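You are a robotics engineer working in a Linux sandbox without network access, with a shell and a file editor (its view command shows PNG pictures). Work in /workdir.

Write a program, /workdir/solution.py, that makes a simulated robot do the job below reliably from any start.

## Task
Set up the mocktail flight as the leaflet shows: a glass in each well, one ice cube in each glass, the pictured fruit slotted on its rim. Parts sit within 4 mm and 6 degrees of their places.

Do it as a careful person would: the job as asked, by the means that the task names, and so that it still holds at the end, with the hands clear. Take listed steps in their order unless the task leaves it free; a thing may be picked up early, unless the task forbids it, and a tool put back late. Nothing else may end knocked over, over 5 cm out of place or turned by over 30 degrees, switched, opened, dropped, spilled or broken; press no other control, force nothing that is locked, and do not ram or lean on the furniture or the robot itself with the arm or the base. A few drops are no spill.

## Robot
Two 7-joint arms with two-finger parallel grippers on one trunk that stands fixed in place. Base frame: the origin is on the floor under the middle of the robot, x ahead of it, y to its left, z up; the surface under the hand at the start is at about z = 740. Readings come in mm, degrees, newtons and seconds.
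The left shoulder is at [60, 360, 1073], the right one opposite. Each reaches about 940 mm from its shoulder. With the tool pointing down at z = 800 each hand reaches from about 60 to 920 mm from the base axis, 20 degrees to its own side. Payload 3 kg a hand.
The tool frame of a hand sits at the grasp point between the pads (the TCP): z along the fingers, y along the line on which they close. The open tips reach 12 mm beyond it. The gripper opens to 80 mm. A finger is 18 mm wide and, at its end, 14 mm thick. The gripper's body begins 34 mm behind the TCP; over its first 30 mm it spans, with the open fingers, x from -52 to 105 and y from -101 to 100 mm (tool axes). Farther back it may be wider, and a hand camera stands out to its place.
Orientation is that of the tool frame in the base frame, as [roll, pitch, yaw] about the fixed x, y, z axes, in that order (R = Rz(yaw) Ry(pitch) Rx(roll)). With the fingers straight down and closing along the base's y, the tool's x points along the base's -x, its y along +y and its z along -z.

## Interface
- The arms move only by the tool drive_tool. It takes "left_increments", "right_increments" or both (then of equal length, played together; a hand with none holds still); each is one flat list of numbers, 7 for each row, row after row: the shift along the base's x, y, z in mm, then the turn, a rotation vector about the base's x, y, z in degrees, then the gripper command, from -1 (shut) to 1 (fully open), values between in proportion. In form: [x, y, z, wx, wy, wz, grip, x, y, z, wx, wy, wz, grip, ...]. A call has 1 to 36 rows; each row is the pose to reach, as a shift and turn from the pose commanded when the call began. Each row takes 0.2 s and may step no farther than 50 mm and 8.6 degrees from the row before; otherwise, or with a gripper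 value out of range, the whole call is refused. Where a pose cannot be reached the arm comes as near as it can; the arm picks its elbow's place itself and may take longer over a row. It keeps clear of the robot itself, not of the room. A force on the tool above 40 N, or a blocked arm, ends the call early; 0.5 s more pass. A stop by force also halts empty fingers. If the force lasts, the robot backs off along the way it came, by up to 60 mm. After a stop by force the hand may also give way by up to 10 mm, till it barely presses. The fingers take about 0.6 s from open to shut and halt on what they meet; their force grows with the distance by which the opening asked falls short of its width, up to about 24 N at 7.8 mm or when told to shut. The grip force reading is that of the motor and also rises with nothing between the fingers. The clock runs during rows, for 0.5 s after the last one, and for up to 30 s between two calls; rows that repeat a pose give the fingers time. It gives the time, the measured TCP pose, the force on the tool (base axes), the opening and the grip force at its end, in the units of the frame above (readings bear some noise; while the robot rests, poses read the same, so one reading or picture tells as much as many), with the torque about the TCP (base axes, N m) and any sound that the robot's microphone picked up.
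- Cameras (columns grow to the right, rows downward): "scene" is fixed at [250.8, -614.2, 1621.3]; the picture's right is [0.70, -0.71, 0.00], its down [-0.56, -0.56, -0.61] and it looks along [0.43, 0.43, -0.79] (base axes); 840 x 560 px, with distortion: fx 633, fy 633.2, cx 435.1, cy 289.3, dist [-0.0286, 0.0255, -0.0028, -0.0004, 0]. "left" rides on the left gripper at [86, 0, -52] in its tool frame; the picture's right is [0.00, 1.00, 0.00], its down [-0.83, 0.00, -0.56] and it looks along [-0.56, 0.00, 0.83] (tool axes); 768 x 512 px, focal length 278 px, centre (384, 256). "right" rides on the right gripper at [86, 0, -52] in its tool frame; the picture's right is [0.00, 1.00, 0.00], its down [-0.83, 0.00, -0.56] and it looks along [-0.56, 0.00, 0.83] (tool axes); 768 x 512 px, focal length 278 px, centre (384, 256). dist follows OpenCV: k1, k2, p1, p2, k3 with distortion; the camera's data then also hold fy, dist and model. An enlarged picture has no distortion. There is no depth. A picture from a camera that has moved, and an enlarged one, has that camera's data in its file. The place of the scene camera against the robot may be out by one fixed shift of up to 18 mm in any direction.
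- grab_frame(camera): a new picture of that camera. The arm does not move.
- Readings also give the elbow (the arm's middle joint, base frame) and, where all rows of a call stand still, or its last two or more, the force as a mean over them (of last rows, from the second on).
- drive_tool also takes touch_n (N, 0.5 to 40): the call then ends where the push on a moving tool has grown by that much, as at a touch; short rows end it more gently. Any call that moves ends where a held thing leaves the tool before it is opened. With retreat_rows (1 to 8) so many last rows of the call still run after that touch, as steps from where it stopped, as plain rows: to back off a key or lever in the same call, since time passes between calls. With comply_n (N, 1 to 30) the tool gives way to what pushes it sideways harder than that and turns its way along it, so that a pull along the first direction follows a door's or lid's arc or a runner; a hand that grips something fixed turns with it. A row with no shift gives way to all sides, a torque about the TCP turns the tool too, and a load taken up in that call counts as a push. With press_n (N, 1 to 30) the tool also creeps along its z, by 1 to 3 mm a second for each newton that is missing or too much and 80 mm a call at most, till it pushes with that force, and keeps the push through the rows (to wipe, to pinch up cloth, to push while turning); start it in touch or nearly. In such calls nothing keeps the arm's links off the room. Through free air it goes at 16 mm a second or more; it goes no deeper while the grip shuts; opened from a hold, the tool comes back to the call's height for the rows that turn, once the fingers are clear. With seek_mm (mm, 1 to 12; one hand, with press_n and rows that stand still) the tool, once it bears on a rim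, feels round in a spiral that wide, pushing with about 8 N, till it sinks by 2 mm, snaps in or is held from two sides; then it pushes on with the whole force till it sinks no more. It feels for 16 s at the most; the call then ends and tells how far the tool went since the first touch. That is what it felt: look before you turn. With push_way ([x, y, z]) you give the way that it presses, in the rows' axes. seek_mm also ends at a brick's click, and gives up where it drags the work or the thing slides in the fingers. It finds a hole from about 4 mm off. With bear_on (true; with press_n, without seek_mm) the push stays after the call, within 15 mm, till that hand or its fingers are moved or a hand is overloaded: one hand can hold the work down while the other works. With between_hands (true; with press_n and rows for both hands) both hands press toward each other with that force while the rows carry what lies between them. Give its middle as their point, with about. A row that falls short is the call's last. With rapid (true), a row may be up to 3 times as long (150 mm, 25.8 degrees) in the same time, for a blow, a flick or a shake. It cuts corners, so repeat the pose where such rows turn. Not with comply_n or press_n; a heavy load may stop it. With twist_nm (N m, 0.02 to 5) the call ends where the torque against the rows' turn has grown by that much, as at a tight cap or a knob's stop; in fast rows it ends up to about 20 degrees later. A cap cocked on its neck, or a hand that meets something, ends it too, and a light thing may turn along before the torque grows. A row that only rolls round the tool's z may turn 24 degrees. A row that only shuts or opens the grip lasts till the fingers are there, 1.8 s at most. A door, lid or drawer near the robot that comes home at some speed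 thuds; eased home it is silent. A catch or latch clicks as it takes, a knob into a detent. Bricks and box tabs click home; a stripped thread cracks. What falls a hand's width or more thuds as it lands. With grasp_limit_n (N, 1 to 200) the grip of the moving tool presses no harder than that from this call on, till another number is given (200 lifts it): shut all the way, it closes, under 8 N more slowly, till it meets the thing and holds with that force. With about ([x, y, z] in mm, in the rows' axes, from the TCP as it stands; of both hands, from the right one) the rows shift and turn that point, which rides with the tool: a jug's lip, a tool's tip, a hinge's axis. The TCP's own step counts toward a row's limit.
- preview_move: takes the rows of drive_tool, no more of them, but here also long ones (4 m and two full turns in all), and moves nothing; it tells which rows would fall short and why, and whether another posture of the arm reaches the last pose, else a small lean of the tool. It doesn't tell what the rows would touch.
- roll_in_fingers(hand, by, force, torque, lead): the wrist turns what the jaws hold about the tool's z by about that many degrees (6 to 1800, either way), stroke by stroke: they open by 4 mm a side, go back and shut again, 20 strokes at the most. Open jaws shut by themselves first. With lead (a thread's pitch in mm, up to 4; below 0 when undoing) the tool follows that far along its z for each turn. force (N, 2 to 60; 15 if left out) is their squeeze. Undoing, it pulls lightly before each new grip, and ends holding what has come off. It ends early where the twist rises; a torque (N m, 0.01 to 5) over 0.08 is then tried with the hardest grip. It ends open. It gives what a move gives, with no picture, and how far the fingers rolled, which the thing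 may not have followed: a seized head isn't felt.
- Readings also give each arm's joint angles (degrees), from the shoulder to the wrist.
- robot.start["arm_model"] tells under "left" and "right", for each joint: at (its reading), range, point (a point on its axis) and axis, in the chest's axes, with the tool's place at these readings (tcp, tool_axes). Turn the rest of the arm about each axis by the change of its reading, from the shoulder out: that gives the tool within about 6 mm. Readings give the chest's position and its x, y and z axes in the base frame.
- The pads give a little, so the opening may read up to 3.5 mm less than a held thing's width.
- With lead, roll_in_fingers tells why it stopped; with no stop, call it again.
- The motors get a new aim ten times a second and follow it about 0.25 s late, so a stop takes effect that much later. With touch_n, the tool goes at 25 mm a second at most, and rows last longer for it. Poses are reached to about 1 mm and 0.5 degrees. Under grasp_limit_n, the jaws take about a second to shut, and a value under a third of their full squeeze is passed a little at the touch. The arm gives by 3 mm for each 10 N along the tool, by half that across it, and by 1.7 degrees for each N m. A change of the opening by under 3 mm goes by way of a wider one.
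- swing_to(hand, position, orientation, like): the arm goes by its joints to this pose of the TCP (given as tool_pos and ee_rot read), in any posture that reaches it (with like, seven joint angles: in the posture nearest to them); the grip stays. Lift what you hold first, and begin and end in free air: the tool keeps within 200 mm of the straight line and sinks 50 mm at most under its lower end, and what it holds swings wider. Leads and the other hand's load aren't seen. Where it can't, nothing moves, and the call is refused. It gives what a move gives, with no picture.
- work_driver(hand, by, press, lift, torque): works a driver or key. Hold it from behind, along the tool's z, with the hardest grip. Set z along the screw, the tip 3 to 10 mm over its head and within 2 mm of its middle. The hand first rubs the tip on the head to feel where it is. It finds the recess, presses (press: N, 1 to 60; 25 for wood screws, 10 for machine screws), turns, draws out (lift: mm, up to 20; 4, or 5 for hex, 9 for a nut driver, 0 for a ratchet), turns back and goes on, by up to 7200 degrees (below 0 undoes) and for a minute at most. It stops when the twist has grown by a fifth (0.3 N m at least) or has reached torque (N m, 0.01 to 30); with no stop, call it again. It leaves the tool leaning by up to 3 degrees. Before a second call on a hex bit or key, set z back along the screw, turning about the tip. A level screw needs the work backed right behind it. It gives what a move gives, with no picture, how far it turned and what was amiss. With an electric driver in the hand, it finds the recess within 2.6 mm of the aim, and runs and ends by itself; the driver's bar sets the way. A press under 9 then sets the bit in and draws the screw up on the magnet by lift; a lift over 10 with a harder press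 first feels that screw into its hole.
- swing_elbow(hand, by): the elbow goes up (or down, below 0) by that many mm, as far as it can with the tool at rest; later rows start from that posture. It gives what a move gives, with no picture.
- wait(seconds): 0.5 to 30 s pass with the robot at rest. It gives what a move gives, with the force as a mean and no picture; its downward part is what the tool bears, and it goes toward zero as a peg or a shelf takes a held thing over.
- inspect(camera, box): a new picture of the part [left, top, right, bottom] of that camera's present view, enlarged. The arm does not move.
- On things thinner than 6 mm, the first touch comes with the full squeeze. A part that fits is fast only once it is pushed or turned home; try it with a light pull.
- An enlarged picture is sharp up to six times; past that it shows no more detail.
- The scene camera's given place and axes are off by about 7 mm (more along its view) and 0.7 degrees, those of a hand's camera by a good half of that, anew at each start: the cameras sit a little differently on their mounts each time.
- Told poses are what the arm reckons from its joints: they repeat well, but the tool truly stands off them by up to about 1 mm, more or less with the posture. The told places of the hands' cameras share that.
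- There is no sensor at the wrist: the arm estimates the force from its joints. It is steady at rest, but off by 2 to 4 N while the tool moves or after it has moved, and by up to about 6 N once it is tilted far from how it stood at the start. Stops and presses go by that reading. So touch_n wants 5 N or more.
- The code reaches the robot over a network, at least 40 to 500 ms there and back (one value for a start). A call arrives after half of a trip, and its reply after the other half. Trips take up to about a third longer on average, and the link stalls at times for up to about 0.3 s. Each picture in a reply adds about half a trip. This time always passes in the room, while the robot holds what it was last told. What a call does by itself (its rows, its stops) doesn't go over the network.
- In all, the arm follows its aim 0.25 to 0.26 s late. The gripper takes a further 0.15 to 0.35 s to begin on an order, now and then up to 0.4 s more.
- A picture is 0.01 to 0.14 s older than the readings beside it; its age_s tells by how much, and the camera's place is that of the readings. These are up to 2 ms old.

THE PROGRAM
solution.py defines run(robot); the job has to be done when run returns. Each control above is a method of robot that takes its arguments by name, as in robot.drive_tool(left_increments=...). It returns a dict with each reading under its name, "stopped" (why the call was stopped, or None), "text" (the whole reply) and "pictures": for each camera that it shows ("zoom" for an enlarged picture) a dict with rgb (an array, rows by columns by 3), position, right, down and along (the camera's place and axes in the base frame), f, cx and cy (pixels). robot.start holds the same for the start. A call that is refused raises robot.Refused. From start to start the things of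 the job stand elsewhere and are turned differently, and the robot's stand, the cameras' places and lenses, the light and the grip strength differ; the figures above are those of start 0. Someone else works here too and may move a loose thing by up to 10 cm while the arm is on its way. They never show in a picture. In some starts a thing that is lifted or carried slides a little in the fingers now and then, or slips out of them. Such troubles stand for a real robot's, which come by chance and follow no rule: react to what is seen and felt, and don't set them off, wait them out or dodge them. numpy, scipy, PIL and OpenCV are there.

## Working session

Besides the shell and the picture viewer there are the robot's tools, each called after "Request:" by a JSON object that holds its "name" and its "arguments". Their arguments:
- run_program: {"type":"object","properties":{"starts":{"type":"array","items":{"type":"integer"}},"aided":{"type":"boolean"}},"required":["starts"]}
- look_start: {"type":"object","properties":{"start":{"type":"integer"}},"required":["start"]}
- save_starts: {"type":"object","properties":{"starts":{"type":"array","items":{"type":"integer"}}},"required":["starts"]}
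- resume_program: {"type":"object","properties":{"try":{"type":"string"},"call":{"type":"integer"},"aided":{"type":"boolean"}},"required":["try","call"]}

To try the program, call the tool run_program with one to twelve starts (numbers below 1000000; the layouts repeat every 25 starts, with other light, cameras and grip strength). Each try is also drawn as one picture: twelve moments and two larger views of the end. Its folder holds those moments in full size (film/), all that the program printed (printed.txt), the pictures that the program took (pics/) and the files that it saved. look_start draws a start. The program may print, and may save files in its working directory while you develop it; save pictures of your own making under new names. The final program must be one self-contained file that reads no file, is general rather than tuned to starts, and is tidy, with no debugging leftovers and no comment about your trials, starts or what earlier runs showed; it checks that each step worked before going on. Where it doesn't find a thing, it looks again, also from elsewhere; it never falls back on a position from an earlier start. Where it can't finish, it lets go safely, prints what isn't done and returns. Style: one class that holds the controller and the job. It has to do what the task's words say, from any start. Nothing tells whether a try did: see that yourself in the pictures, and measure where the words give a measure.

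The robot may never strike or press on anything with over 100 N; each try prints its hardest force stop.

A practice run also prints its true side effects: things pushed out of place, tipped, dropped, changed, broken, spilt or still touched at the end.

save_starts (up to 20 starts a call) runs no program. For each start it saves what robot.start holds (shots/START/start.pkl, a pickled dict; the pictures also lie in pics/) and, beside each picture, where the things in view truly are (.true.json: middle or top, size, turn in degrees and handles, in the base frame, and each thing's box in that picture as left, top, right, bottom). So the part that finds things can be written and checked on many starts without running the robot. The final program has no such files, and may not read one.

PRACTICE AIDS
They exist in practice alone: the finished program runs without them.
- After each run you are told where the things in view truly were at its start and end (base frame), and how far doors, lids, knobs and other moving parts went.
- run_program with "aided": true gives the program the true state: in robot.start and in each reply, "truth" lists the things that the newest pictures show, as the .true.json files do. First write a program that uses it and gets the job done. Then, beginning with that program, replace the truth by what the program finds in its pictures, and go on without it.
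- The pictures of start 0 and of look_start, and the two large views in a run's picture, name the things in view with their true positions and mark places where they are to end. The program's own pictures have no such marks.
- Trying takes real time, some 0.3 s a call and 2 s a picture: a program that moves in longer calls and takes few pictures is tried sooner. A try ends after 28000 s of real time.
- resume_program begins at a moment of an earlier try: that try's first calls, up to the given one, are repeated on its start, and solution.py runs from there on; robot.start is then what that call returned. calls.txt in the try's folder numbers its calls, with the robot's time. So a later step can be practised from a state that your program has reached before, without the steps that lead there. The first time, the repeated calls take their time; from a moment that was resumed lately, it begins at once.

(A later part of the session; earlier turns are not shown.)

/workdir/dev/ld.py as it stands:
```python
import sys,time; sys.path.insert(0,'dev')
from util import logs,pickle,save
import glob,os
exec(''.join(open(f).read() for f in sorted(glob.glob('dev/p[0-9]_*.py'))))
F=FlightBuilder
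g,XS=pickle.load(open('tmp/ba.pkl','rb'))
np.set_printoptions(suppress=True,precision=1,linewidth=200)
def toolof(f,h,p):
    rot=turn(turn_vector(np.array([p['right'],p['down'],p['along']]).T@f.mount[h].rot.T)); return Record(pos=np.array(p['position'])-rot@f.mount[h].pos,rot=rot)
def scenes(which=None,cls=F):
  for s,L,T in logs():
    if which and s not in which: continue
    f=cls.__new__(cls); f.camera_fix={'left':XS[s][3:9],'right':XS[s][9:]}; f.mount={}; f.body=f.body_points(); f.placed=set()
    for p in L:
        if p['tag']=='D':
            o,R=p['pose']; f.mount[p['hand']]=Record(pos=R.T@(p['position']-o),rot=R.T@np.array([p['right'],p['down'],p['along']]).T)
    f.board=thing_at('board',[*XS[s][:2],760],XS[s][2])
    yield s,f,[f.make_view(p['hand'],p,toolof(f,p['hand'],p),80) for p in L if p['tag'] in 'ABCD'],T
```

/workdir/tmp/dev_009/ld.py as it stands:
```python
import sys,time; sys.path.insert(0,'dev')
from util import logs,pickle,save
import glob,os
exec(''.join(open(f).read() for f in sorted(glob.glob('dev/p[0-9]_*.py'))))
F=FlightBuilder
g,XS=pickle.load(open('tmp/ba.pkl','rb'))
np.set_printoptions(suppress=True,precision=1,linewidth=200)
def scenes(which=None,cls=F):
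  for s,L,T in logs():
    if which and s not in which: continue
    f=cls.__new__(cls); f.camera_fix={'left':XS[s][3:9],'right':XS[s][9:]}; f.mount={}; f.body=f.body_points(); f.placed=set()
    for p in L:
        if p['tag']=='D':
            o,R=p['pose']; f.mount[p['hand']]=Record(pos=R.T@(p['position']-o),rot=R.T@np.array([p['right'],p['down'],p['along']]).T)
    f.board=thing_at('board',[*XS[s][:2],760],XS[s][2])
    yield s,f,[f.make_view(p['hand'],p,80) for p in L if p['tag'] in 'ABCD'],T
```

```bash
cd /workdir; cat dev/p4_job.py
```

```text
    # ---------------------------------------------------------------- taking stock

    def look_round(self):
        """Views of the whole table from both hands, each time from somewhat other places."""
        aside = yawed(137 * self.rounds)[:, 0] * [18, 35, 0] * (self.rounds > 0)
        self.rounds += 1
        views = []
        for hand in SIDE:
            self.make_way_for(hand)
            self.opening[hand] = 6.0
            for station in STATIONS:
                pos, rot = self.station(hand, *station)
                self.travel(hand, pos + aside, rot)
                views.append(self.balanced(self.look(hand)))
        return views

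    def get_ready(self):
        """Takes up the working posture, corrects the cameras and notes what is on the table."""
        pads = []
        for hand in SIDE:
            self.swing_home(hand)
        for hand in SIDE:
            self.opening[hand] = 80.0
            self.travel(hand, *self.station(hand, *STATIONS[0]))
            pads.append(self.look(hand, at=self.tool(hand).pos))
            self.calibrate_on_pads(pads[-1])
        views = self.look_for_board()
        self.calibrate_on_board(views, [self.remade(view) for view in pads])
        self.survey([self.balanced(self.remade(view)) for view in views])

    def look_for_board(self):
        for _ in range(3):
            views = self.look_round()
            board = self.find_board(views)
            if board:
                self.board = board
                return views
        raise RuntimeError("the board is not to be seen")

    def wanted(self, kind):
        return (1 if kind in FRUITS else 6) - sum(other == kind for other, _ in self.placed)

    def note_parts(self, views):
        """Notes what is on the table, and tells whether all parts are accounted for."""
        self.find_furnishings(views)
        glasses = [self.well(index) for kind, index in self.placed if kind == "glass"]
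        found = [part for part in self.find_glasses(views) + self.find_cubes(views) + self.find_fruits(views)
                 if all(apart(part.pos, glass) > 30 for glass in glasses)]
        self.loose = [part for kind in KINDS for part in [part for part in found if part.kind == kind][:self.wanted(kind)]]
        return len(self.loose) == sum(map(self.wanted, KINDS))

    def survey(self, views):
        if not self.note_parts(views):
            self.note_parts(views + self.look_round())

    def check_board(self, view):
        fits = [self.fit(view, self.board, within, spread=(9, 9, 3, 0.01, 0.01, 2)) for within in (0, 7)]
        board = fits[1] if fits[1].quality > fits[0].quality + 0.03 else fits[0]
        if board.quality < 0.45:
            raise RuntimeError("the board is not where it was")
        self.board = board

    def locate(self, view, part):
        """The part as a close view shows it, or None if it isn't there. A cube may lie on any face."""
        yaws = {"glass": (0,), "cube": range(-90, 90, 10)}.get(part.kind, range(-16, 17, 4))
        guesses = [part]
        if part.kind == "cube":
            guesses = [Record(kind="cube", pos=part.pos, rot=yawed(yaw_of(part.rot)) @ turn([0, tip, 0])) for tip in (0, 90)]
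        fits = [self.fit(view, guess, within=7, yaws=yaws, spread=(20, 20, 3, 0.01, 0.01, 20)) for guess in guesses]
        found = max(fits, key=lambda fit: fit.quality - 0.02 * (lean_of(fit.rot) > 45))
        found.well = part.well
        return found if found.quality > 0.72 else None

    def spot(self, hand, part):
        found = self.locate(self.look(hand, at=part.pos), part)
        if not found:
            raise RuntimeError(f"the {part.kind} is not where it was")
        return found

    # ---------------------------------------------------------------- handling parts

    def approach(self, part, grip):
        """Goes over the part and looks at it once more."""
        hand = grip.hand
        self.make_way_for(hand)
        self.opening[hand] = min(self.width_of(part.kind) + 26, 80.0)
        self.travel(hand, at_height(part.pos, self.cruise(hand)), tool_rot(grip.heading, grip.tilt))
        found = self.spot(hand, part)
        if part.kind == "cube":
            self.move(hand, found.pos + 48 * UP, step=15)
            found = self.spot(hand, found)
        return found

    def grasp(self, part, grip):
        hand, kind, found = grip.hand, part.kind, self.approach(part, grip)
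        heading = grip.heading + (kind != "glass") * wrap(yaw_of(found.rot) - yaw_of(part.rot), 90)
        rot = tool_rot(heading, grip.tilt)
        self.set_opening(hand, grip.opening)
        self.move(hand, at_height(found.pos, self.block_of(found)[6] + 20), rot, step=8)
        self.move(hand, found.pos + grip.rise * UP, rot, step=5, touch_n=9)
        self.set_opening(hand, 0.0, rows=7, grasp_limit_n=GRIP_FORCE.get(kind, FRUIT_GRIP_FORCE))
        if self.state["stopped"]:
            self.set_opening(hand, 0.0, rows=7)
        if not self.holds(hand, kind):
            raise RuntimeError(f"the fingers missed the {kind}")
        gripped = thing_at(kind, found.pos - (found.pos - self.tool(hand).pos) @ rot[:, 1] * rot[:, 1], heading)
        gripped.well = part.well
        self.held[hand], self.way_back[hand] = seen_from(self.tool(hand), gripped), (gripped, grip)

    def slide_cube(self, cube, grip, place):
        """Draws a cube along with the fingertips pressing lightly on its top."""
        hand, found = grip.hand, self.approach(cube, grip)
        level = self.ground(found.pos) + 2 * abs(found.rot[2]) @ CUBE_HALF - CUBE_HALF[2] + grip.rise
        self.set_opening(hand, grip.opening, rows=4)
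        self.move(hand, at_height(found.pos, level + 5), step=5)
        unloaded = self.state[hand + "_contact_force"][2]
        for depth in (2, 3, 4):
            self.move(hand, at_height(found.pos, level - depth), step=2)
            if self.state[hand + "_contact_force"][2] > unloaded + 3.5:
                break
        self.move(hand, at_height(place.pos, self.aim[hand].pos[2]), step=3)
        self.move(hand, self.aim[hand].pos + 8 * UP, step=3)
        self.opening[hand] = 60.0
        self.move(hand, place.pos + 60 * UP, step=8)
        vars(cube).update(vars(self.spot(hand, place)))

    def pick_up(self, part, grip):
        self.grasp(part, grip)
        self.loose = [other for other in self.loose if other is not part]
        self.move(grip.hand, self.aim[grip.hand].pos + 36 * UP, step=8)

    def load_shown(self, view):
        """The held part as the view shows it, or None."""
        part = placed_in(view.tool, self.held[view.hand])
        squash, twist = min(1.0, (view.width + 0.3) / self.width_of(part.kind)), 0.01 if part.kind == "glass" else 3
        for within, sunk in ((2, 0), (8, 0), (8, 6), (8, 12), (15, 0)):
            guess = Record(kind=part.kind, pos=part.pos - sunk * UP, rot=part.rot)
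            found = self.fit(view, guess, within, spread=(3, 3, 3, 3, 3, twist), squash=squash)
            if lean_of(part.rot.T @ found.rot) < (4.5 if part.kind == "cube" else 2.5):
                found = self.fit(view, guess, within, spread=(3, 3, 3, 0.01, 0.01, twist), squash=squash)
            if found.quality > 0.75 and abs(to_local(view.tool, found.pos)[1]) < 1.2:
                return found
        return None

    def look_at_load(self, hand):
        """Notes how the part lies in the fingers now, if need be against another background; returns the view without it."""
        start = self.aim[hand]
        self.check_hold(hand)
        for higher in (0, 35, 65):
            if higher:
                self.move(hand, start.pos + higher * UP, step=12)
            view = self.look(hand, at=self.tool(hand).pos - 25 * UP, zoom=1.7)
            found = self.load_shown(view)
            if found:
                self.held[hand] = seen_from(view.tool, found)
                if higher:
                    self.move(hand, start.pos, step=12)
                return self.without(view, to_world(found, self.corners(found.kind)))
        raise RuntimeError("it lies badly in the fingers")

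    def tool_for(self, hand, place, grip, above=0.0):
        """The tool's position and orientation that bring the held part so far above a place."""
        held = self.held[hand]
        heading = grip.heading + (place.kind != "glass") * wrap(yaw_of(place.rot) - grip.heading, 90)
        rot = yawed(heading) @ held.rot.T
        return place.pos + above * UP - rot @ held.pos, rot

    def place_shown(self, view, kind, index):
        """The place of a part at a well, going by the board and the glass as the view shows them."""
        self.check_board(view)
        place, glass = self.place_for(kind, index), self.place_for("glass", index)
        if kind != "glass":
            found = self.locate(view, glass)
            if not found:
                self.placed.discard(("glass", index))
                self.astray.add("glass")
                raise RuntimeError("the glass is not to be seen in its well")
            place.pos += found.pos - glass.pos
        return place

    def lower(self, place, grip):
        """Lowers the held part till it is seated or the fingers are just over the rim; tells whether it got there."""
        hand, kind = grip.hand, place.kind
        pos, rot = self.tool_for(hand, place, grip, -2 if kind == "glass" else 0.5)
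        if place.well is not None and kind != "glass":
            rim = place.pos[2] + (GLASS_DEPTH - CUBE_HALF[2]) * (kind == "cube")
            pos[2] = max(pos[2], rim + self.fingertip_drop(rot, grip.opening) + 1)
        foot = to_world(self.held[hand], -GLASS_HEIGHT * (kind == "glass") * UP)
        self.home_in(hand, pos, rot, foot, (18, 16, 14.5, 13) if kind == "glass" else (11, 8, 5.5, 4))
        self.try_move(hand, at_height(self.aim[hand].pos, pos[2]), step=3, touch_n=6)
        return self.tool(hand).pos[2] < pos[2] + 6

    def let_go(self, hand):
        kind = self.held[hand].kind
        self.held[hand] = None
        self.set_opening(hand, self.width_of(kind) + 9, rows=4)
        self.move(hand, at_height(self.aim[hand].pos, max(self.cruise(hand), self.aim[hand].pos[2] + 30)), step=10)

    def over(self, place, grip):
        """The pose from which the held part and its place are both in view."""
        heights = {"glass": 22, "cube": 20 if place.well is None else 76}
        return self.tool_for(grip.hand, place, grip, heights.get(place.kind, 40))

    def put_down(self, place, grip):
        """Seats the held part, beginning over its place."""
        for _ in range(3):
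            view = self.look_at_load(grip.hand)
            if place.well is not None:
                place = self.place_shown(view, place.kind, place.well)
            if self.lower(place, grip):
                if place.well is not None:
                    self.placed.add((place.kind, place.well))
                self.let_go(grip.hand)
                return
            self.move(grip.hand, *self.over(place, grip), step=8)
        raise RuntimeError("it does not go down into its place")

    def inspect_place(self, kind, index):
        """Looks straight down at a well; gives the part seen there, or None, and its place."""
        place = self.place_for(kind, index)
        poses = [(hand, at_height(place.pos - rot @ self.mount[hand].pos, self.cruise(hand) + 6), rot)
                 for hand in SIDE for rot in (tool_rot(yaw_of(place.rot), 34),)]
        hand, pos, rot = min(poses, key=lambda pose: self.strain(*pose) + apart(self.aim[pose[0]].pos, pose[1]) / 100)
        self.make_way_for(hand)
        self.opening[hand] = 80.0
        self.travel(hand, pos, rot)
        view = self.look(hand, at=place.pos)
        self.check_board(view)
        found = self.locate(view, self.place_for(kind, index))
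        if not found or (kind == "cube" and not self.is_icy(view, found)):
            self.placed.discard((kind, index))
            return None, self.place_shown(view, kind, index)
        self.placed.add((kind, index))
        self.loose = [part for part in self.loose if apart(part.pos, found.pos) > 20]
        if kind in FRUITS:
            view = self.without(view, to_world(found, self.corners(kind)))
        return found, self.place_shown(view, kind, index)

    def way_to(self, part, place):
        """The level shift that takes a part to its place. The rim holds a fruit's slot, so that it can only be off along the rim."""
        way = at_height(place.pos - part.pos, 0)
        return way @ place.rot[:, 0] * place.rot[:, 0] if part.kind in FRUITS and np.linalg.norm(way) < 6 else way

    def misfit(self, part, place):
        """How far a part sits from its place, going by its glass or by its well, and by how much it has to be turned."""
        shift = max(np.linalg.norm(self.way_to(part, aim)) for aim in (place, self.place_for(part.kind, place.well)))
        return np.array([shift, (part.kind != "glass") * wrap(yaw_of(place.rot) - yaw_of(part.rot), 90)])

    def grip_in_place(self, part):
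        """The best grip on a part at its well. The farther the hand leans, the better its camera sees into the glass."""
        grips = self.all_grips(part, self.obstacles(but=part), "pick")
        if not grips:
            raise RuntimeError("no hand has room to set it right")
        return min(grips, key=lambda grip: grip.cost - grip.tilt / 8 + apart(self.aim[grip.hand].pos, part.pos) / 200)

    def turn_glass(self, glass, angle):
        """Turns a glass in its well, and with it the cube."""
        grip, angle = self.grip_to_turn(glass, angle)
        self.grasp(glass, grip)
        glass, turned = self.way_back[grip.hand][0], Record(**{**vars(grip), "heading": grip.heading + angle})
        for hold, above in ((grip, 2.5), (turned, 2.5), (turned, 0)):
            self.move(grip.hand, *self.tool_for(grip.hand, glass, hold, above), step=2)
        self.let_go(grip.hand)

    def reseat_glass(self, glass, rock=False):
        grip, place = self.grip_in_place(glass), self.place_for("glass", glass.well)
        self.pick_up(glass, grip)
        if rock:
            self.rock_glass(grip)
        self.move(grip.hand, *self.over(place, grip), step=8)
        self.put_down(place, grip)

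    def rock_glass(self, grip):
        """Tips the held glass for a moment, again and again, till the cube in it has slid to the middle."""
        hand, rot = grip.hand, self.aim[grip.hand].rot
        angle, steepest = ROCKING_ANGLES
        pos = min((self.aim[hand].pos + [-back, 0, 10] for back in (0, 25, 50)),
                  key=lambda pos: max(self.strain(hand, pos, rot @ turn([0, tip, 0])) for tip in (-11, 11)))
        self.move(hand, pos, step=8)
        self.look_at_load(hand)
        middle = placed_in(self.held[hand], thing_at("cube", (CUBE_HALF[2] - GLASS_DEPTH) * UP))
        before = None
        for _ in range(12):
            place = placed_in(self.tool(hand), middle)
            way = at_height(place.pos - self.spot(hand, thing_at("cube", place.pos)).pos, 0)
            if np.linalg.norm(way) < 1.4:
                return
            if before is not None:
                slid = np.linalg.norm(way - before)
                angle = min(steepest, angle + (0.6 if slid < 0.9 else -0.6 if slid > 2.6 else 0))
            axis, before = angle * np.cross(UP, unit(way)), way
            if not self.drive({hand: [Record(pos=pos, rot=turn(axis * share / 3) @ rot) for share in (1, 2, 3, 3, 2, 1, 0)]}):
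                raise RuntimeError("the glass cannot be rocked")

    def straighten_fruit(self, fruit, place):
        """Takes a fruit that sits askew on its rim by its shoulders and sets it right."""
        grip = self.grip_in_place(fruit)
        grip.rise = max(grip.rise, self.fingertip_drop(tool_rot(0, grip.tilt)) + 1.5)
        self.grasp(fruit, grip)
        aim, angle = self.aim[grip.hand], self.misfit(fruit, place)[1]
        self.move(grip.hand, aim.pos + self.way_to(fruit, place) + 0.5 * UP, yawed(angle) @ aim.rot, step=1)
        self.let_go(grip.hand)

    # ---------------------------------------------------------------- the job

    def recover(self):
        """After a mishap: puts back what is held, lifts the hands clear and takes stock anew."""
        for hand in SIDE:
            if self.held[hand]:
                self.put_back(hand)
            elif self.aim[hand].pos[2] < TABLE + 140:
                self.set_opening(hand, max(self.opening[hand], self.state[hand + "_grip_width"] + 8), rows=4)
            self.try_move(hand, at_height(self.aim[hand].pos, max(self.aim[hand].pos[2], TABLE + 200)), step=12)
        for hand in SIDE:
            if self.state[hand + "_joint angles"][1] < 0:
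                self.swing_home(hand)

    def put_back(self, hand):
        """Returns the held part to where it came from or, failing that, sets it down where it is."""
        place, grip = self.way_back[hand]
        pos, rot = self.tool_for(hand, place, grip, 40)
        try:
            if apart(pos, self.aim[hand].pos) > 8:
                self.travel(hand, pos, rot)
            self.lower(place, grip)
        except RuntimeError:
            if not self.held[hand]:
                raise
            self.try_move(hand, at_height(self.aim[hand].pos, TABLE + 16), step=5, touch_n=6)
        self.let_go(hand)

    def attempt(self, name, step, *arguments):
        """Carries out a step of the job, and after a mishap tries it again from a new look at the table."""
        for _ in range(4):
            try:
                if self.troubled:
                    self.recover()
                    if self.table is not None:
                        self.survey(self.look_for_board())
                    self.troubled = False
                step(*arguments)
                return True
            except (RuntimeError, ValueError, self.robot.Refused) as trouble:
                print(f"{name}: {trouble}")
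                self.troubled = True
        return False

    def carry(self, plan):
        part = plan.part
        for leg, place in plan.way:
            self.pick_up(part, leg.pick)
            self.travel(leg.put.hand, *self.over(place, leg.put))
            self.put_down(place, leg.put)
            if place.well is None:
                part = self.spot(leg.put.hand, place)
                self.loose.append(part)

    def fetch(self, kind, index):
        """Brings a part to its well, unless one has come to be there by a mishap."""
        if kind in self.astray and self.inspect_place(kind, index)[0]:
            return
        if not self.placed and self.reach_cost(0) == np.inf:
            self.bring_board_in_reach()
        parts = [part for part in self.loose if part.kind == kind]
        if not parts:
            raise RuntimeError("none is to be seen")
        if kind == "cube" and (slide := self.plan_slide(parts)):
            self.slide_cube(slide.part, slide.grip, slide.place)
        self.carry(self.plan(parts, self.place_for(kind, index)))

    def serve(self, kind, index):
        """Sees to it that a part is at its well, looks how it sits there and sets it right."""
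        if kind != "glass" and ("glass", index) not in self.placed:
            self.serve("glass", index)
        if (kind, index) not in self.placed:
            self.fetch(kind, index)
        for tried in range(6):
            self.sound.discard((kind, index))
            part, place = self.inspect_place(kind, index)
            if not part:
                self.astray.add(kind)
                raise RuntimeError("it did not stay in its place")
            misfit = self.misfit(part, place)
            off_place, askew = abs(misfit) > (AIMED_FIT.get(kind, FRUIT_AIMED_FIT) if tried < 3 else ASKED_FIT)
            if not (off_place or askew):
                self.sound.add((kind, index))
                return
            if kind in FRUITS:
                self.straighten_fruit(part, place)
            elif kind == "glass":
                self.reseat_glass(part)
            elif off_place:
                self.reseat_glass(self.place_for("glass", index), rock=True)
            else:
                self.turn_glass(self.place_for("glass", index), misfit[1])
        raise RuntimeError("it will not sit straight")

    def pull_board(self, web, grip, pull):
        """Draws the board toward the robot, pinching the web between two wells."""
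        hand, rot = grip.hand, tool_rot(grip.heading, grip.tilt)
        self.make_way_for(hand)
        self.opening[hand] = grip.opening
        self.travel(hand, web.pos + 45 * UP, rot)
        web = seen_from(self.board, web)
        self.check_board(self.look(hand))
        self.move(hand, to_world(self.board, web.pos) + grip.rise * UP, step=5, touch_n=7)
        if abs(self.set_opening(hand, 0.0, rows=6, grasp_limit_n=FULL_FORCE) - self.width_of("web")) > 6:
            raise RuntimeError("the fingers missed the board")
        self.move(hand, self.aim[hand].pos - [pull + 3, 0, 0], step=3)
        self.set_opening(hand, grip.opening, rows=4)
        self.move(hand, at_height(self.aim[hand].pos, self.cruise(hand)), step=12)

    def bring_board_in_reach(self):
        for _ in range(3):
            pull = self.pull_needed()
            if not pull:
                return
            plan = self.plan_pull(pull)
            while in_the_way := [part for part in self.loose if self.is_near(part, plan.swept, 5)]:
                self.carry(self.plan_aside(in_the_way, plan.swept))
            self.pull_board(plan.web, plan.grip, pull)
            self.survey(self.look_for_board())

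    def order_of(self, step):
        """Kind and well of the parts of a step, in such an order that little is carried over other things."""
        if step in ("glass", "cube"):
            source = np.mean([part.pos for part in self.loose if part.kind == step] or [self.board.pos], axis=0)
            return [(step, index) for index in sorted(range(6), key=lambda index: -apart(self.well(index), source))]
        nearness = {part.kind: part.pos[0] for part in self.loose}
        return [(kind, list(FRUITS).index(kind)) for kind in sorted(step, key=lambda kind: nearness.get(kind, 0))]

    def withdraw(self):
        self.recover()
        for hand in SIDE:
            self.park(hand)

    def build(self):
        if self.attempt("looking round", self.get_ready):
            self.attempt("board", self.bring_board_in_reach)
            for step in LEAFLET_STEPS:
                for kind, index in self.order_of(step):
                    if kind == "glass" or ("glass", index) in self.placed:
                        self.attempt(f"{kind} for well {index + 1}", self.serve, kind, index)
            for index, kind in enumerate(FRUITS):
                if (kind, index) in self.sound:
                    self.attempt(f"last look at well {index + 1}", self.serve, kind, index)
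        self.troubled = False
        if not self.attempt("clearing the hands", self.withdraw):
            print("Not done: the hands are not clear.")
        undone = [f"{kind} for well {index + 1}" for index, fruit in enumerate(FRUITS)
                  for kind in ("glass", "cube", fruit) if (kind, index) not in self.sound & self.placed]
        print("Not done: " + ", ".join(undone) + "." if undone else "The flight is set up.")


def run(robot):
    FlightBuilder(robot).build()
```

```bash
cd /workdir; cat dev/dbg.py; cat dev/lg.py; ls runs/027_start100; cat runs/027_start100/dbg.txt | head -60
```

```text
import pickle, traceback, sys


class Spy:
    def __init__(s, robot):
        s.r, s.start, s.Refused, s.truth, s.n, s.events = robot, robot.start, robot.Refused, None, 0, []

    def __getattr__(s, name):
        def call(**kw):
            out = getattr(s.r, name)(**kw); s.n += 1
            if out.get("pictures"): s.truth = out.get("truth")
            if "time_s" in out and name in ("drive_tool", "swing_to"):
                extra = [l for l in out["text"].split("\n") if l and not l.startswith(("left", "right", "chest", "time", "stopped"))]
                h = "left" if "left_increments" in kw or kw.get("hand") == "left" else "right"
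                s.events.append((s.n, h, {k: v for k, v in kw.items() if "incre" not in k}, {k: v for k, v in out.items() if k not in ("truth", "pictures")}))
                if extra or (out["stopped"] and "as much as was asked" not in out["stopped"]):
                    s.say(f"  !{s.n} {h} {out[h + '_tool_pos']} w{out[h + '_grip_width']} {out['stopped']} {extra}")
            return out
        return call

    def say(s, text):
        open("dbg.txt", "a").write(text + "\n")


class Debug(FlightBuilder):
    CAP = 5

    def __init__(s, robot):
        s.log, s.troubles = [], 0
        super().__init__(robot)

    def look(s, hand, at=None, zoom=2.0):
        v = super().look(hand, at, zoom); v.truth = s.robot.truth; v.n = s.robot.n
        p = dict(v.picture); p["rgb"] = cv2.imencode(".jpg", p["rgb"][..., ::-1], [cv2.IMWRITE_JPEG_QUALITY, 98, cv2.IMWRITE_JPEG_SAMPLING_FACTOR, cv2.IMWRITE_JPEG_SAMPLING_FACTOR_444])[1]
        state = pickle.dumps({k: x for k, x in vars(s).items() if k not in ("robot", "log", "body", "state")})
        s.log.append(dict(n=v.n, by=sys._getframe(1).f_code.co_name, hand=hand, tool=v.tool, width=v.width, picture=p, truth=v.truth, at=at, state=state))
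        return v

    def fit(s, view, thing, *a, **k):
        r = super().fit(view, thing, *a, **k); fr = sys._getframe(1); by = fr.f_code.co_name
        if by == "locate": by = fr.f_back.f_code.co_name
        if by in ("spot", "load_shown", "check_board", "place_shown", "inspect_place"):
            text = f"  {getattr(view, 'n', 0)} {by} {r.kind} q{r.quality:.2f} s{r.seen:.2f} {r.pos.round(1)} y{yaw_of(r.rot):.1f} l{lean_of(r.rot):.1f} moved{(r.pos - thing.pos).round(1)}"
            T = [t for t in getattr(view, "truth", None) or [] if r.kind in t["name"]]
            if T:
                c = to_world(r, {"glass": [0, 0, -37.5], "cube": [0, 0, 0], "board": [-37.5, 0, -10], "watermelon": [0, 0, -6], "pineapple": [0, 0, -6]}.get(r.kind, [0, 0, -3]))
                t = min(T, key=lambda t: apart(t["centre"], c))
                if apart(t["centre"], c) < 40 or r.kind not in ("glass", "cube"):
                    text += f" ERR{(c - t['centre']).round(1)} y{wrap(yaw_of(r.rot) - t['yaw'], 90) * (r.kind != 'glass'):.0f} tilt{t['tilt']}"
            s.robot.say(text)
        return r

    def grasp(s, part, grip, *a, **k):
        s.robot.say(f"{s.robot.n} t{s.state['time_s']:.0f} {sys._getframe(1).f_code.co_name.upper()} {part.kind} {part.pos.round()} {grip.hand} h{wrap(grip.heading,360):.0f} t{grip.tilt} rise{grip.rise:.0f} c{grip.cost:.1f}")
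        try:
            return super().grasp(part, grip, *a, **k)
        finally:
            s.robot.say(f"  w{s.state[grip.hand + '_grip_width']} q{np.round(s.state[grip.hand + '_joint angles'])}")

    def slide_cube(s, cube, grip, place):
        s.robot.say(f"{s.robot.n} SLIDE {cube.pos.round()} to {place.pos.round()} {grip.hand} h{grip.heading} t{grip.tilt} c{grip.cost:.1f}")
        return super().slide_cube(cube, grip, place)

    def let_go(s, hand, *a, **k):
        s.robot.say(f"  {s.robot.n} let go at {s.tool(hand).pos} F{s.state[hand + '_contact_force']} stop {bool(s.state['stopped'])} w{s.state[hand + '_grip_width']} q{np.round(s.state[hand + '_joint angles'])}")
        return super().let_go(hand, *a, **k)

    def inspect_place(s, kind, index, *a, **k):
        part, place = super().inspect_place(kind, index, *a, **k)
        if part: s.robot.say(f"  {s.robot.n} SITS {kind} {index} d{(part.pos - place.pos).round(1)} a{s.misfit(part, place)[1]:.1f} q{part.quality - (lean_of(part.rot) > 45):.2f}")
        return part, place

    def note_parts(s, *a, **k):
        r = super().note_parts(*a, **k)
        kinds = [p.kind for p in s.loose]
        s.robot.say(f"{s.robot.n} SURVEY board{s.board.pos[:2].round()} y{yaw_of(s.board.rot):.0f} q{s.board.quality:.2f} glass{kinds.count('glass')} cube{kinds.count('cube')} fruit{sum(k in FRUITS for k in kinds)} placed{len(s.placed)} rack{bool(s.rack):d} tray{bool(s.tray):d} leaf{bool(s.leaflet):d}")
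        return r

    def recover(s):
        s.troubles += 1
        if s.troubled:
            for hand in SIDE:
                if s.aim[hand].pos[2] < TABLE + 225: s.look(hand)
        if s.troubles > s.CAP: raise KeyError("too many troubles")
        return super().recover()


def run(robot):
    np.set_printoptions(suppress=True, linewidth=200)
    spy = Spy(robot); f = Debug(spy)
    import builtins
    globals()["print"] = lambda *a: (builtins.print(*a), spy.say("** " + " ".join(map(str, a))))
    try:
        f.build()
    except Exception:
        print(traceback.format_exc()[-600:])
    pickle.dump((f.log, spy.events), open("log.pkl", "wb"))
exec(open('dev/ld.py').read())
def looks(run,by=None):
    for d in sorted(glob.glob(f'runs/{run}')):
        if not os.path.exists(d+'/log.pkl'): continue
        L,E=pickle.load(open(d+'/log.pkl','rb'))
        for l in L:
            if by and l['by'] not in by and l['n'] not in by: continue
            f=F.__new__(F); vars(f).update(pickle.loads(l['state'])); p=dict(l['picture']); p['rgb']=cv2.imdecode(p['rgb'],1)[...,::-1].copy()
            v=f.make_view(l['hand'],p,l.get('tool') or toolof(f,l['hand'],p),l['width']); v.truth=l['truth']; v.n=l['n']; v.at=l['at']; v.by=l['by']; v.run=d
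            yield f,v
def events(run): return pickle.load(open(f'runs/{run}/log.pkl','rb'))[1]
def draw(f,v,things=(),text=''):
    im=v.picture['rgb'].copy()
    for t,c in zip(things,((255,0,0),(0,255,0),(255,0,255),(0,255,255))*5):
        for u in f.project(v,to_world(t,f.edges_of(t.kind,to_local(t,v.eye))[:,:3])): cv2.circle(im,tuple(np.round(u).astype(int)),1,c,-1)
    cv2.putText(im,f'{v.run[5:]} {v.n} {text}',(5,20),0,.6,(255,255,0),2); return im
def tile(ims,cols,out='tmp/a.png',s=1):
    ims=[cv2.resize(i,None,fx=s,fy=s,interpolation=cv2.INTER_AREA) for i in ims]; ims+=[ims[0]*0]*(-len(ims)%cols)
    save(np.vstack([np.hstack(ims[i:i+cols]) for i in range(0,len(ims),cols)]),out)
def err(v,r):
    T=[t for t in v.truth or [] if r.kind in t['name']]
    if not T: return np.full(4,np.nan)
    c=to_world(r,{"glass":[0,0,-38],"cube":[0,0,0],"board":[-37.5,0,-10],"watermelon":[0,0,-6],"pineapple":[0,0,-6]}.get(r.kind,[0,0,-3]))
    t=min(T,key=lambda t:apart(t['centre'],c))
    return np.r_[c-t['centre'],t['tilt']] if apart(t['centre'],c)<30 else np.full(4,np.nan)
def rounds(sel=lambda r:True):
    for r in pickle.load(open('tmp/rounds.pkl','rb')):
        if not sel(r): continue
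        f=F.__new__(F); f.astray=set(); vars(f).update(pickle.loads(r['state'])); f.body=f.body_points(); V=[]
        for l in r['looks']:
            p=dict(l['picture']); p['rgb']=cv2.imdecode(p['rgb'],1)[...,::-1].copy()
            v=f.make_view(l['hand'],p,l['tool'],l['width']); v.run='runs/'+r['run']; v.n=r['n']; V.append(v)
        yield r,f,V
def crop(f,v,p,h=40):
    u=np.clip(f.project(v,np.array(p,float)).astype(int),0,[767,511]); return np.pad(v.picture['rgb'],((h,h),(h,h),(0,0)))[u[1]:u[1]+2*h,u[0]:u[0]+2*h].copy()
calls.txt
dbg.txt
film
film.png
log.pkl
pics
printed.txt
solution.py
27 SURVEY board[842.  -2.] y82 q0.00 glass6 cube6 fruit6 placed0 rack1 tray1 leaf1
27 t45 PICK_UP glass [621.   5. 815.] right h6 t29 rise-4 c0.0
  29 spot glass q0.99 s1.00 [620.5   6.1 815.2] y-0.3 l0.0 moved[-0.2  0.9  0.2]
  w51.1 q[  52.   40.  -21.  114.  -28.    3. -120.]
  36 load_shown glass q1.00 s0.74 [ 793.8 -218.3  848.3] y-17.9 l1.2 moved[ 0.2 -0.2 -0.9]
  36 load_shown glass q1.00 s0.74 [ 794.1 -218.4  849.1] y-17.9 l0.2 moved[ 0.5 -0.3 -0. ]
  36 check_board board q1.00 s0.17 [842.1  -1.7 759.1] y82.3 l0.0 moved[-0.   0.3 -0.9]
  36 check_board board q1.00 s0.17 [842.1  -1.7 759.1] y82.3 l0.0 moved[-0.   0.3 -0.9]
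  41 let go at [ 793.8 -216.8  823.1] F[-0.1, 0.7, 3.7] stop False w51.1 q[  26.   48.  -17.   96.  -16.   14. -130.]
  45 check_board board q0.95 s0.29 [841.6  -1.4 758.9] y82.2 l0.0 moved[-0.5  0.3 -0.1]
  45 check_board board q0.95 s0.29 [841.6  -1.4 758.9] y82.2 l0.0 moved[-0.5  0.3 -0.1]
  45 inspect_place glass q0.96 s1.00 [ 793.1 -216.4  826.6] y-7.8 l0.0 moved[0.  0.5 0.7]
  45 check_board board q0.95 s0.29 [841.6  -1.4 758.9] y82.2 l0.0 moved[-0. -0. -0.]
  45 check_board board q0.95 s0.29 [841.6  -1.4 758.9] y82.2 l0.0 moved[-0. -0. -0.]
  45 SITS glass 0 d[0.  0.5 0.7] a0.0 q0.96
45 t104 PICK_UP glass [674. 109. 815.] right h12 t29 rise-4 c0.0
  47 spot glass q0.99 s1.00 [674.  109.4 815.1] y-0.2 l0.0 moved[0.3 0.7 0.1]
  w51.5 q[  46.   52.  -10.   89.  -22.   15. -131.]
  54 load_shown glass q1.00 s0.75 [ 805.1 -129.7  847.1] y-11.7 l1.8 moved[ 0.  -0.1 -0.7]
  54 load_shown glass q0.98 s0.75 [ 805.2 -129.6  847.8] y-11.7 l0.1 moved[ 0.2 -0.1  0.1]
  54 check_board board q0.81 s0.28 [841.8  -1.6 759.2] y82.4 l0.0 moved[ 0.2 -0.1  0.3]
  54 check_board board q0.81 s0.28 [841.8  -1.6 759.2] y82.4 l0.0 moved[ 0.2 -0.1  0.3]
  59 let go at [ 805.1 -129.3  823. ] F[2.4, -0.7, 2.7] stop False w51.5 q[  30.   52.  -14.   87.  -16.   18. -130.]
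  63 check_board board q0.98 s0.43 [842.   -1.9 759.1] y82.2 l0.0 moved[ 0.2 -0.3 -0.1]
  63 check_board board q0.98 s0.43 [842.   -1.9 759.1] y82.2 l0.0 moved[ 0.2 -0.3 -0.1]
  63 inspect_place glass q0.99 s1.00 [ 804.3 -129.   826.3] y-7.8 l0.0 moved[-0.8  1.   0.2]
  63 check_board board q0.98 s0.43 [842.   -1.9 759.1] y82.2 l0.0 moved[ 0.  0. -0.]
  63 check_board board q0.98 s0.43 [842.   -1.9 759.1] y82.2 l0.0 moved[ 0.  0. -0.]
  63 SITS glass 1 d[-0.8  1.   0.2] a0.0 q0.99
63 t134 PICK_UP glass [670. 210. 815.] right h18 t29 rise-4 c0.0
  65 spot glass q0.97 s1.00 [669.6 210.8 815.3] y-0.3 l0.0 moved[0.1 0.7 0.3]
  w51.1 q[  46.   63.   -4.   66.  -21.   26. -136.]
  !71 right [804.7, -20.9, 912.0] w26.0 stopped in row 16 (right hand): the held thing left the tool; the commanded pose is now the measured one ['heard: thud']
** glass for well 3: the glass slipped out of the fingers
  !74 right [803.6, -18.5, 939.8] w0.0 None ['heard: crash']
96 SURVEY board[842.  -2.] y82 q0.93 glass3 cube6 fruit6 placed2 rack1 tray1 leaf1
118 SURVEY board[842.  -2.] y82 q0.93 glass3 cube6 fruit6 placed2 rack1 tray1 leaf1
  121 check_board board q0.96 s0.43 [842.   -1.5 759. ] y82.3 l0.0 moved[-0.1  0.1 -1. ]
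  121 check_board board q0.96 s0.43 [842.   -1.5 759. ] y82.3 l0.0 moved[-0.1  0.1 -1. ]
  121 inspect_place glass q0.29 s1.00 [824.2 -35.4 828.8] y-7.8 l0.0 moved[7.  7.2 2.8]
  121 check_board board q0.96 s0.43 [842.   -1.5 759. ] y82.3 l0.0 moved[ 0.  0. -0.]
  121 check_board board q0.96 s0.43 [842.   -1.5 759. ] y82.3 l0.0 moved[ 0.  0. -0.]
121 t270 PICK_UP glass [692. 444. 815.] left h0 t29 rise-4 c0.0
  124 spot glass q0.94 s1.00 [693.5 443.8 816.8] y-0.2 l0.0 moved[ 1.4 -0.   1.8]
  w51.8 q[ -18.   36.   10.  124.   -1.   -8. -190.]
  131 load_shown glass q0.98 s0.75 [817.1 -42.4 847. ] y-30.0 l1.5 moved[-0.3  0.  -0.9]
  131 load_shown glass q1.00 s0.74 [817.5 -42.7 847.9] y-30.0 l0.3 moved[ 0.1 -0.3  0. ]
  131 check_board board q0.90 s0.30 [842.6  -3.  761.6] y82.2 l0.0 moved[ 0.6 -1.5  2.6]
  131 check_board board q0.90 s0.30 [842.6  -3.  761.6] y82.2 l0.0 moved[ 0.6 -1.5  2.6]
  136 let go at [817.8 -44.2 824.9] F[0.7, -1.6, 5.6] stop False w51.8 q[  21.   67.   11.   60.  -15.   25. -175.]
  140 check_board board q0.88 s0.42 [842.4  -3.3 761. ] y82.1 l0.0 moved[-0.2 -0.2 -0.6]
  140 check_board board q0.88 s0.42 [842.4  -3.3 761. ] y82.1 l0.0 moved[-0.2 -0.2 -0.6]
  140 inspect_place glass q0.90 s1.00 [817.4 -44.4 828.1] y-7.9 l0.0 moved[-0.1 -0.2  0.1]
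  140 check_board board q0.88 s0.42 [842.4  -3.3 761. ] y82.1 l0.0 moved[ 0. -0. -0.]
  140 check_board board q0.88 s0.42 [842.4  -3.3 761. ] y82.1 l0.0 moved[ 0. -0. -0.]
  140 SITS glass 2 d[-0.1 -0.2  0.1] a0.0 q0.90
  142 check_board board q0.96 s0.50 [842.3  -3.  761. ] y82.1 l0.0 moved[-0.1  0.2 -0. ]
  142 check_board board q0.96 s0.50 [842.3  -3.  761. ] y82.1 l0.0 moved[-0.1  0.2 -0. ]
  142 inspect_place glass q0.28 s1.00 [822.2  36.1 827.8] y-7.9 l0.0 moved[-7.3 -7.1 -0.1]
  142 check_board board q0.96 s0.50 [842.3  -3.  761. ] y82.1 l0.0 moved[ 0. -0. -0.]
```

```bash
cd /workdir; grep -H -B0 "left the tool" runs/*/dbg.txt | sed 's/stopped in row/row/; s/(.* hand): the held thing left the tool; the commanded pose is now the measured one//' ; echo; grep -c "" runs/027_start100/calls.txt; sed -n 64,76p runs/027_start100/calls.txt | cut -c1-300; grep -h "slipped" runs/*/dbg.txt | sort | uniq -c
```

```text
runs/009_start4/dbg.txt:  !374 right [697.9, -89.8, 828.9] w27.8 row 5  []
runs/009_start4/dbg.txt:** lime for well 1: the right hand did not get there )
--
runs/011_start29/dbg.txt:  !50 left [752.4, -1.0, 794.9] w10.2 row 5  []
--
runs/011_start38/dbg.txt:  !313 left [588.0, -1.5, 796.8] w3.0 row 5  []
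--
runs/012_start26/dbg.txt:  !374 left [876.2, 153.8, 888.9] w46.4 row 20  []
--
runs/012_start29/dbg.txt:  !359 left [622.9, -259.7, 792.0] w53.8 row 3  []
--
runs/012_start37/dbg.txt:  !193 right [635.0, -674.5, 797.2] w0.0 row 5  []
--
runs/016_start50/dbg.txt:  !496 left [611.0, -202.7, 792.4] w39.7 row 3  []
--
runs/016_start57/dbg.txt:  !683 right [855.5, -97.0, 841.4] w35.0 row 6  []
--
runs/016_start58/dbg.txt:  !158 right [860.5, -372.2, 796.6] w4.2 row 5  []
--
runs/016_start58/dbg.txt:  !491 left [582.4, -268.0, 827.9] w27.2 row 5  []
--
runs/016_start59/dbg.txt:  !209 right [728.3, -187.4, 860.7] w0.0 row 19  []
--
runs/016_start59/dbg.txt:  !628 right [868.7, -3.2, 844.3] w39.4 row 2  []
--
runs/016_start60/dbg.txt:  !277 left [583.7, -322.6, 799.2] w14.0 row 5  []
--
runs/016_start62/dbg.txt:  !217 right [840.3, -463.9, 799.0] w0.9 row 2  []
--
runs/016_start62/dbg.txt:  !254 right [846.1, -433.4, 861.0] w5.1 row 8  []
--
runs/018_start63/dbg.txt:  !136 right [800.0, -382.6, 760.1] w21.8 row 3  []
--
runs/020_start63/dbg.txt:  !361 right [783.7, -498.6, 760.1] w21.2 row 3  []
--
runs/022_start77/dbg.txt:  !440 right [584.3, -124.3, 792.1] w38.9 row 6  []
--
runs/022_start78/dbg.txt:  !169 left [598.4, -150.2, 860.3] w2.4 row 7  []
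--
runs/022_start78/dbg.txt:  !616 left [648.3, -90.3, 792.0] w38.1 row 6  []
--
runs/022_start81/dbg.txt:  !490 left [613.0, -192.3, 793.3] w40.9 row 6  []
runs/022_start81/dbg.txt:  !491 left [613.0, -192.3, 793.3] w38.0 row 5  []
--
runs/022_start81/dbg.txt:  !508 left [816.3, 60.4, 843.5] w37.1 row 4  []
--
runs/022_start82/dbg.txt:  !537 right [585.9, -132.5, 791.4] w38.7 row 6  []
--
runs/022_start83/dbg.txt:  !556 left [582.7, -271.4, 793.0] w37.1 row 5  []
--
runs/022_start86/dbg.txt:  !159 left [731.3, 48.4, 860.2] w4.1 row 9  []
--
runs/022_start86/dbg.txt:  !259 right [799.0, -491.1, 860.9] w3.3 row 7  []
--
runs/022_start88/dbg.txt:  !473 right [626.6, -187.7, 793.1] w38.2 row 6  []
--
runs/022_start88/dbg.txt:  !505 right [626.3, -187.6, 789.9] w37.3 row 4  []
--
runs/022_start89/dbg.txt:  !427 right [609.8, -259.4, 792.7] w42.6 row 6  []
--
runs/022_start89/dbg.txt:  !463 right [609.2, -259.6, 789.3] w35.5 row 5  []
--
runs/023_start88/dbg.txt:  !13 right [626.8, -188.0, 793.6] w40.6 row 2  []
--
runs/023_start88/dbg.txt:  !41 right [626.5, -188.3, 793.6] w39.3 row 20  []
--
runs/024_start57/dbg.txt:  !17 right [586.2, -133.3, 793.2] w41.6 row 1  []
runs/024_start57/dbg.txt:  !23 right [586.2, -133.3, 793.3] w41.6 row 1  []
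--
runs/024_start57/dbg.txt:  !30 right [586.2, -133.1, 793.4] w40.6 row 1  []
runs/024_start57/dbg.txt:  !32 right [586.3, -133.1, 793.6] w40.2 row 1  []
--
runs/024_start57/dbg.txt:  !68 right [586.0, -133.3, 794.3] w38.5 row 1  []
runs/024_start57/dbg.txt:  !74 right [585.9, -133.3, 794.4] w38.1 row 1  []
runs/024_start57/dbg.txt:  !80 right [585.7, -133.4, 794.5] w53.5 row 1  []
runs/024_start57/dbg.txt:  !86 right [585.7, -133.4, 794.8] w52.1 row 1  []
--
runs/024_start88/dbg.txt:  !26 right [627.1, -188.0, 793.8] w39.3 row 1  []
--
runs/024_start88/dbg.txt:  !62 right [626.7, -187.9, 794.1] w39.5 row 1  []
--
runs/024_start88/dbg.txt:  !68 right [626.5, -188.1, 794.3] w36.8 row 1  []
runs/024_start88/dbg.txt:  !71 right [626.5, -188.1, 794.3] w37.2 row 1  []
runs/024_start88/dbg.txt:  !74 right [626.4, -188.1, 794.4] w38.5 row 1  []
runs/024_start88/dbg.txt:  !86 right [626.5, -188.1, 795.0] w38.4 row 1  []
--
runs/025_start57/dbg.txt:  !32 right [585.3, -133.2, 793.4] w41.3 row 3  []
runs/025_start57/dbg.txt:  !38 right [585.3, -133.2, 793.6] w44.4 row 3  []
--
runs/025_start57/dbg.txt:  !104 right [585.3, -133.0, 794.1] w37.4 row 1  []
--
runs/025_start88/dbg.txt:  !20 right [627.2, -187.8, 792.9] w41.1 row 3  []
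--
runs/027_start100/dbg.txt:  !71 right [804.7, -20.9, 912.0] w26.0 row 16  ['heard: thud']
--
runs/027_start104/dbg.txt:  !268 right [624.9, -401.2, 801.2] w3.8 row 5  []
--
runs/027_start104/dbg.txt:  !524 right [856.9, -6.5, 843.8] w39.4 row 2  []
--
runs/027_start106/dbg.txt:  !208 left [551.0, -137.4, 820.5] w0.0 row 3  []
--
runs/027_start106/dbg.txt:  !487 left [615.1, -277.4, 790.8] w53.8 row 3  []
--
runs/027_start112/dbg.txt:  !417 right [620.3, -361.9, 793.0] w54.4 row 3  []
--
runs/027_start83/dbg.txt:  !89 left [665.3, 273.9, 848.0] w36.5 row 5  []
--
runs/027_start83/dbg.txt:  !475 left [679.7, -117.7, 896.1] w33.0 row 13  ['heard: thud']
--
runs/027_start86/dbg.txt:  !368 right [646.2, -416.7, 860.0] w3.0 row 8  []

407
64 138.7 s drive_tool
65 138.8 s inspect
66 140.0 s drive_tool
67 141.2 s drive_tool
68 142.8 s drive_tool
69 145.8 s drive_tool
70 147.4 s drive_tool
71 151.1 s drive_tool
72 153.2 s drive_tool
73 153.3 s grab_frame
74 154.6 s drive_tool
75 155.4 s drive_tool
76 159.0 s drive_tool
      2     raise RuntimeError("it slipped out of the fingers")
      3 ** cube for well 1: the cube slipped out of the fingers
      1 ** cube for well 2: the cube slipped out of the fingers
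      1 ** cube for well 3: it slipped out of the fingers
      3 ** cube for well 3: the cube slipped out of the fingers
      2 ** cube for well 4: the cube slipped out of the fingers
      2 ** cube for well 5: the cube slipped out of the fingers
      1 ** cube for well 6: the cube slipped out of the fingers
      1 ** glass for well 3: the glass slipped out of the fingers
      1 ** glass for well 4: the glass slipped out of the fingers
      5 ** kiwi for well 4: the kiwi slipped out of the fingers
      1 ** watermelon for well 2: it slipped out of the fingers
      2 RuntimeError: it slipped out of the fingers
```

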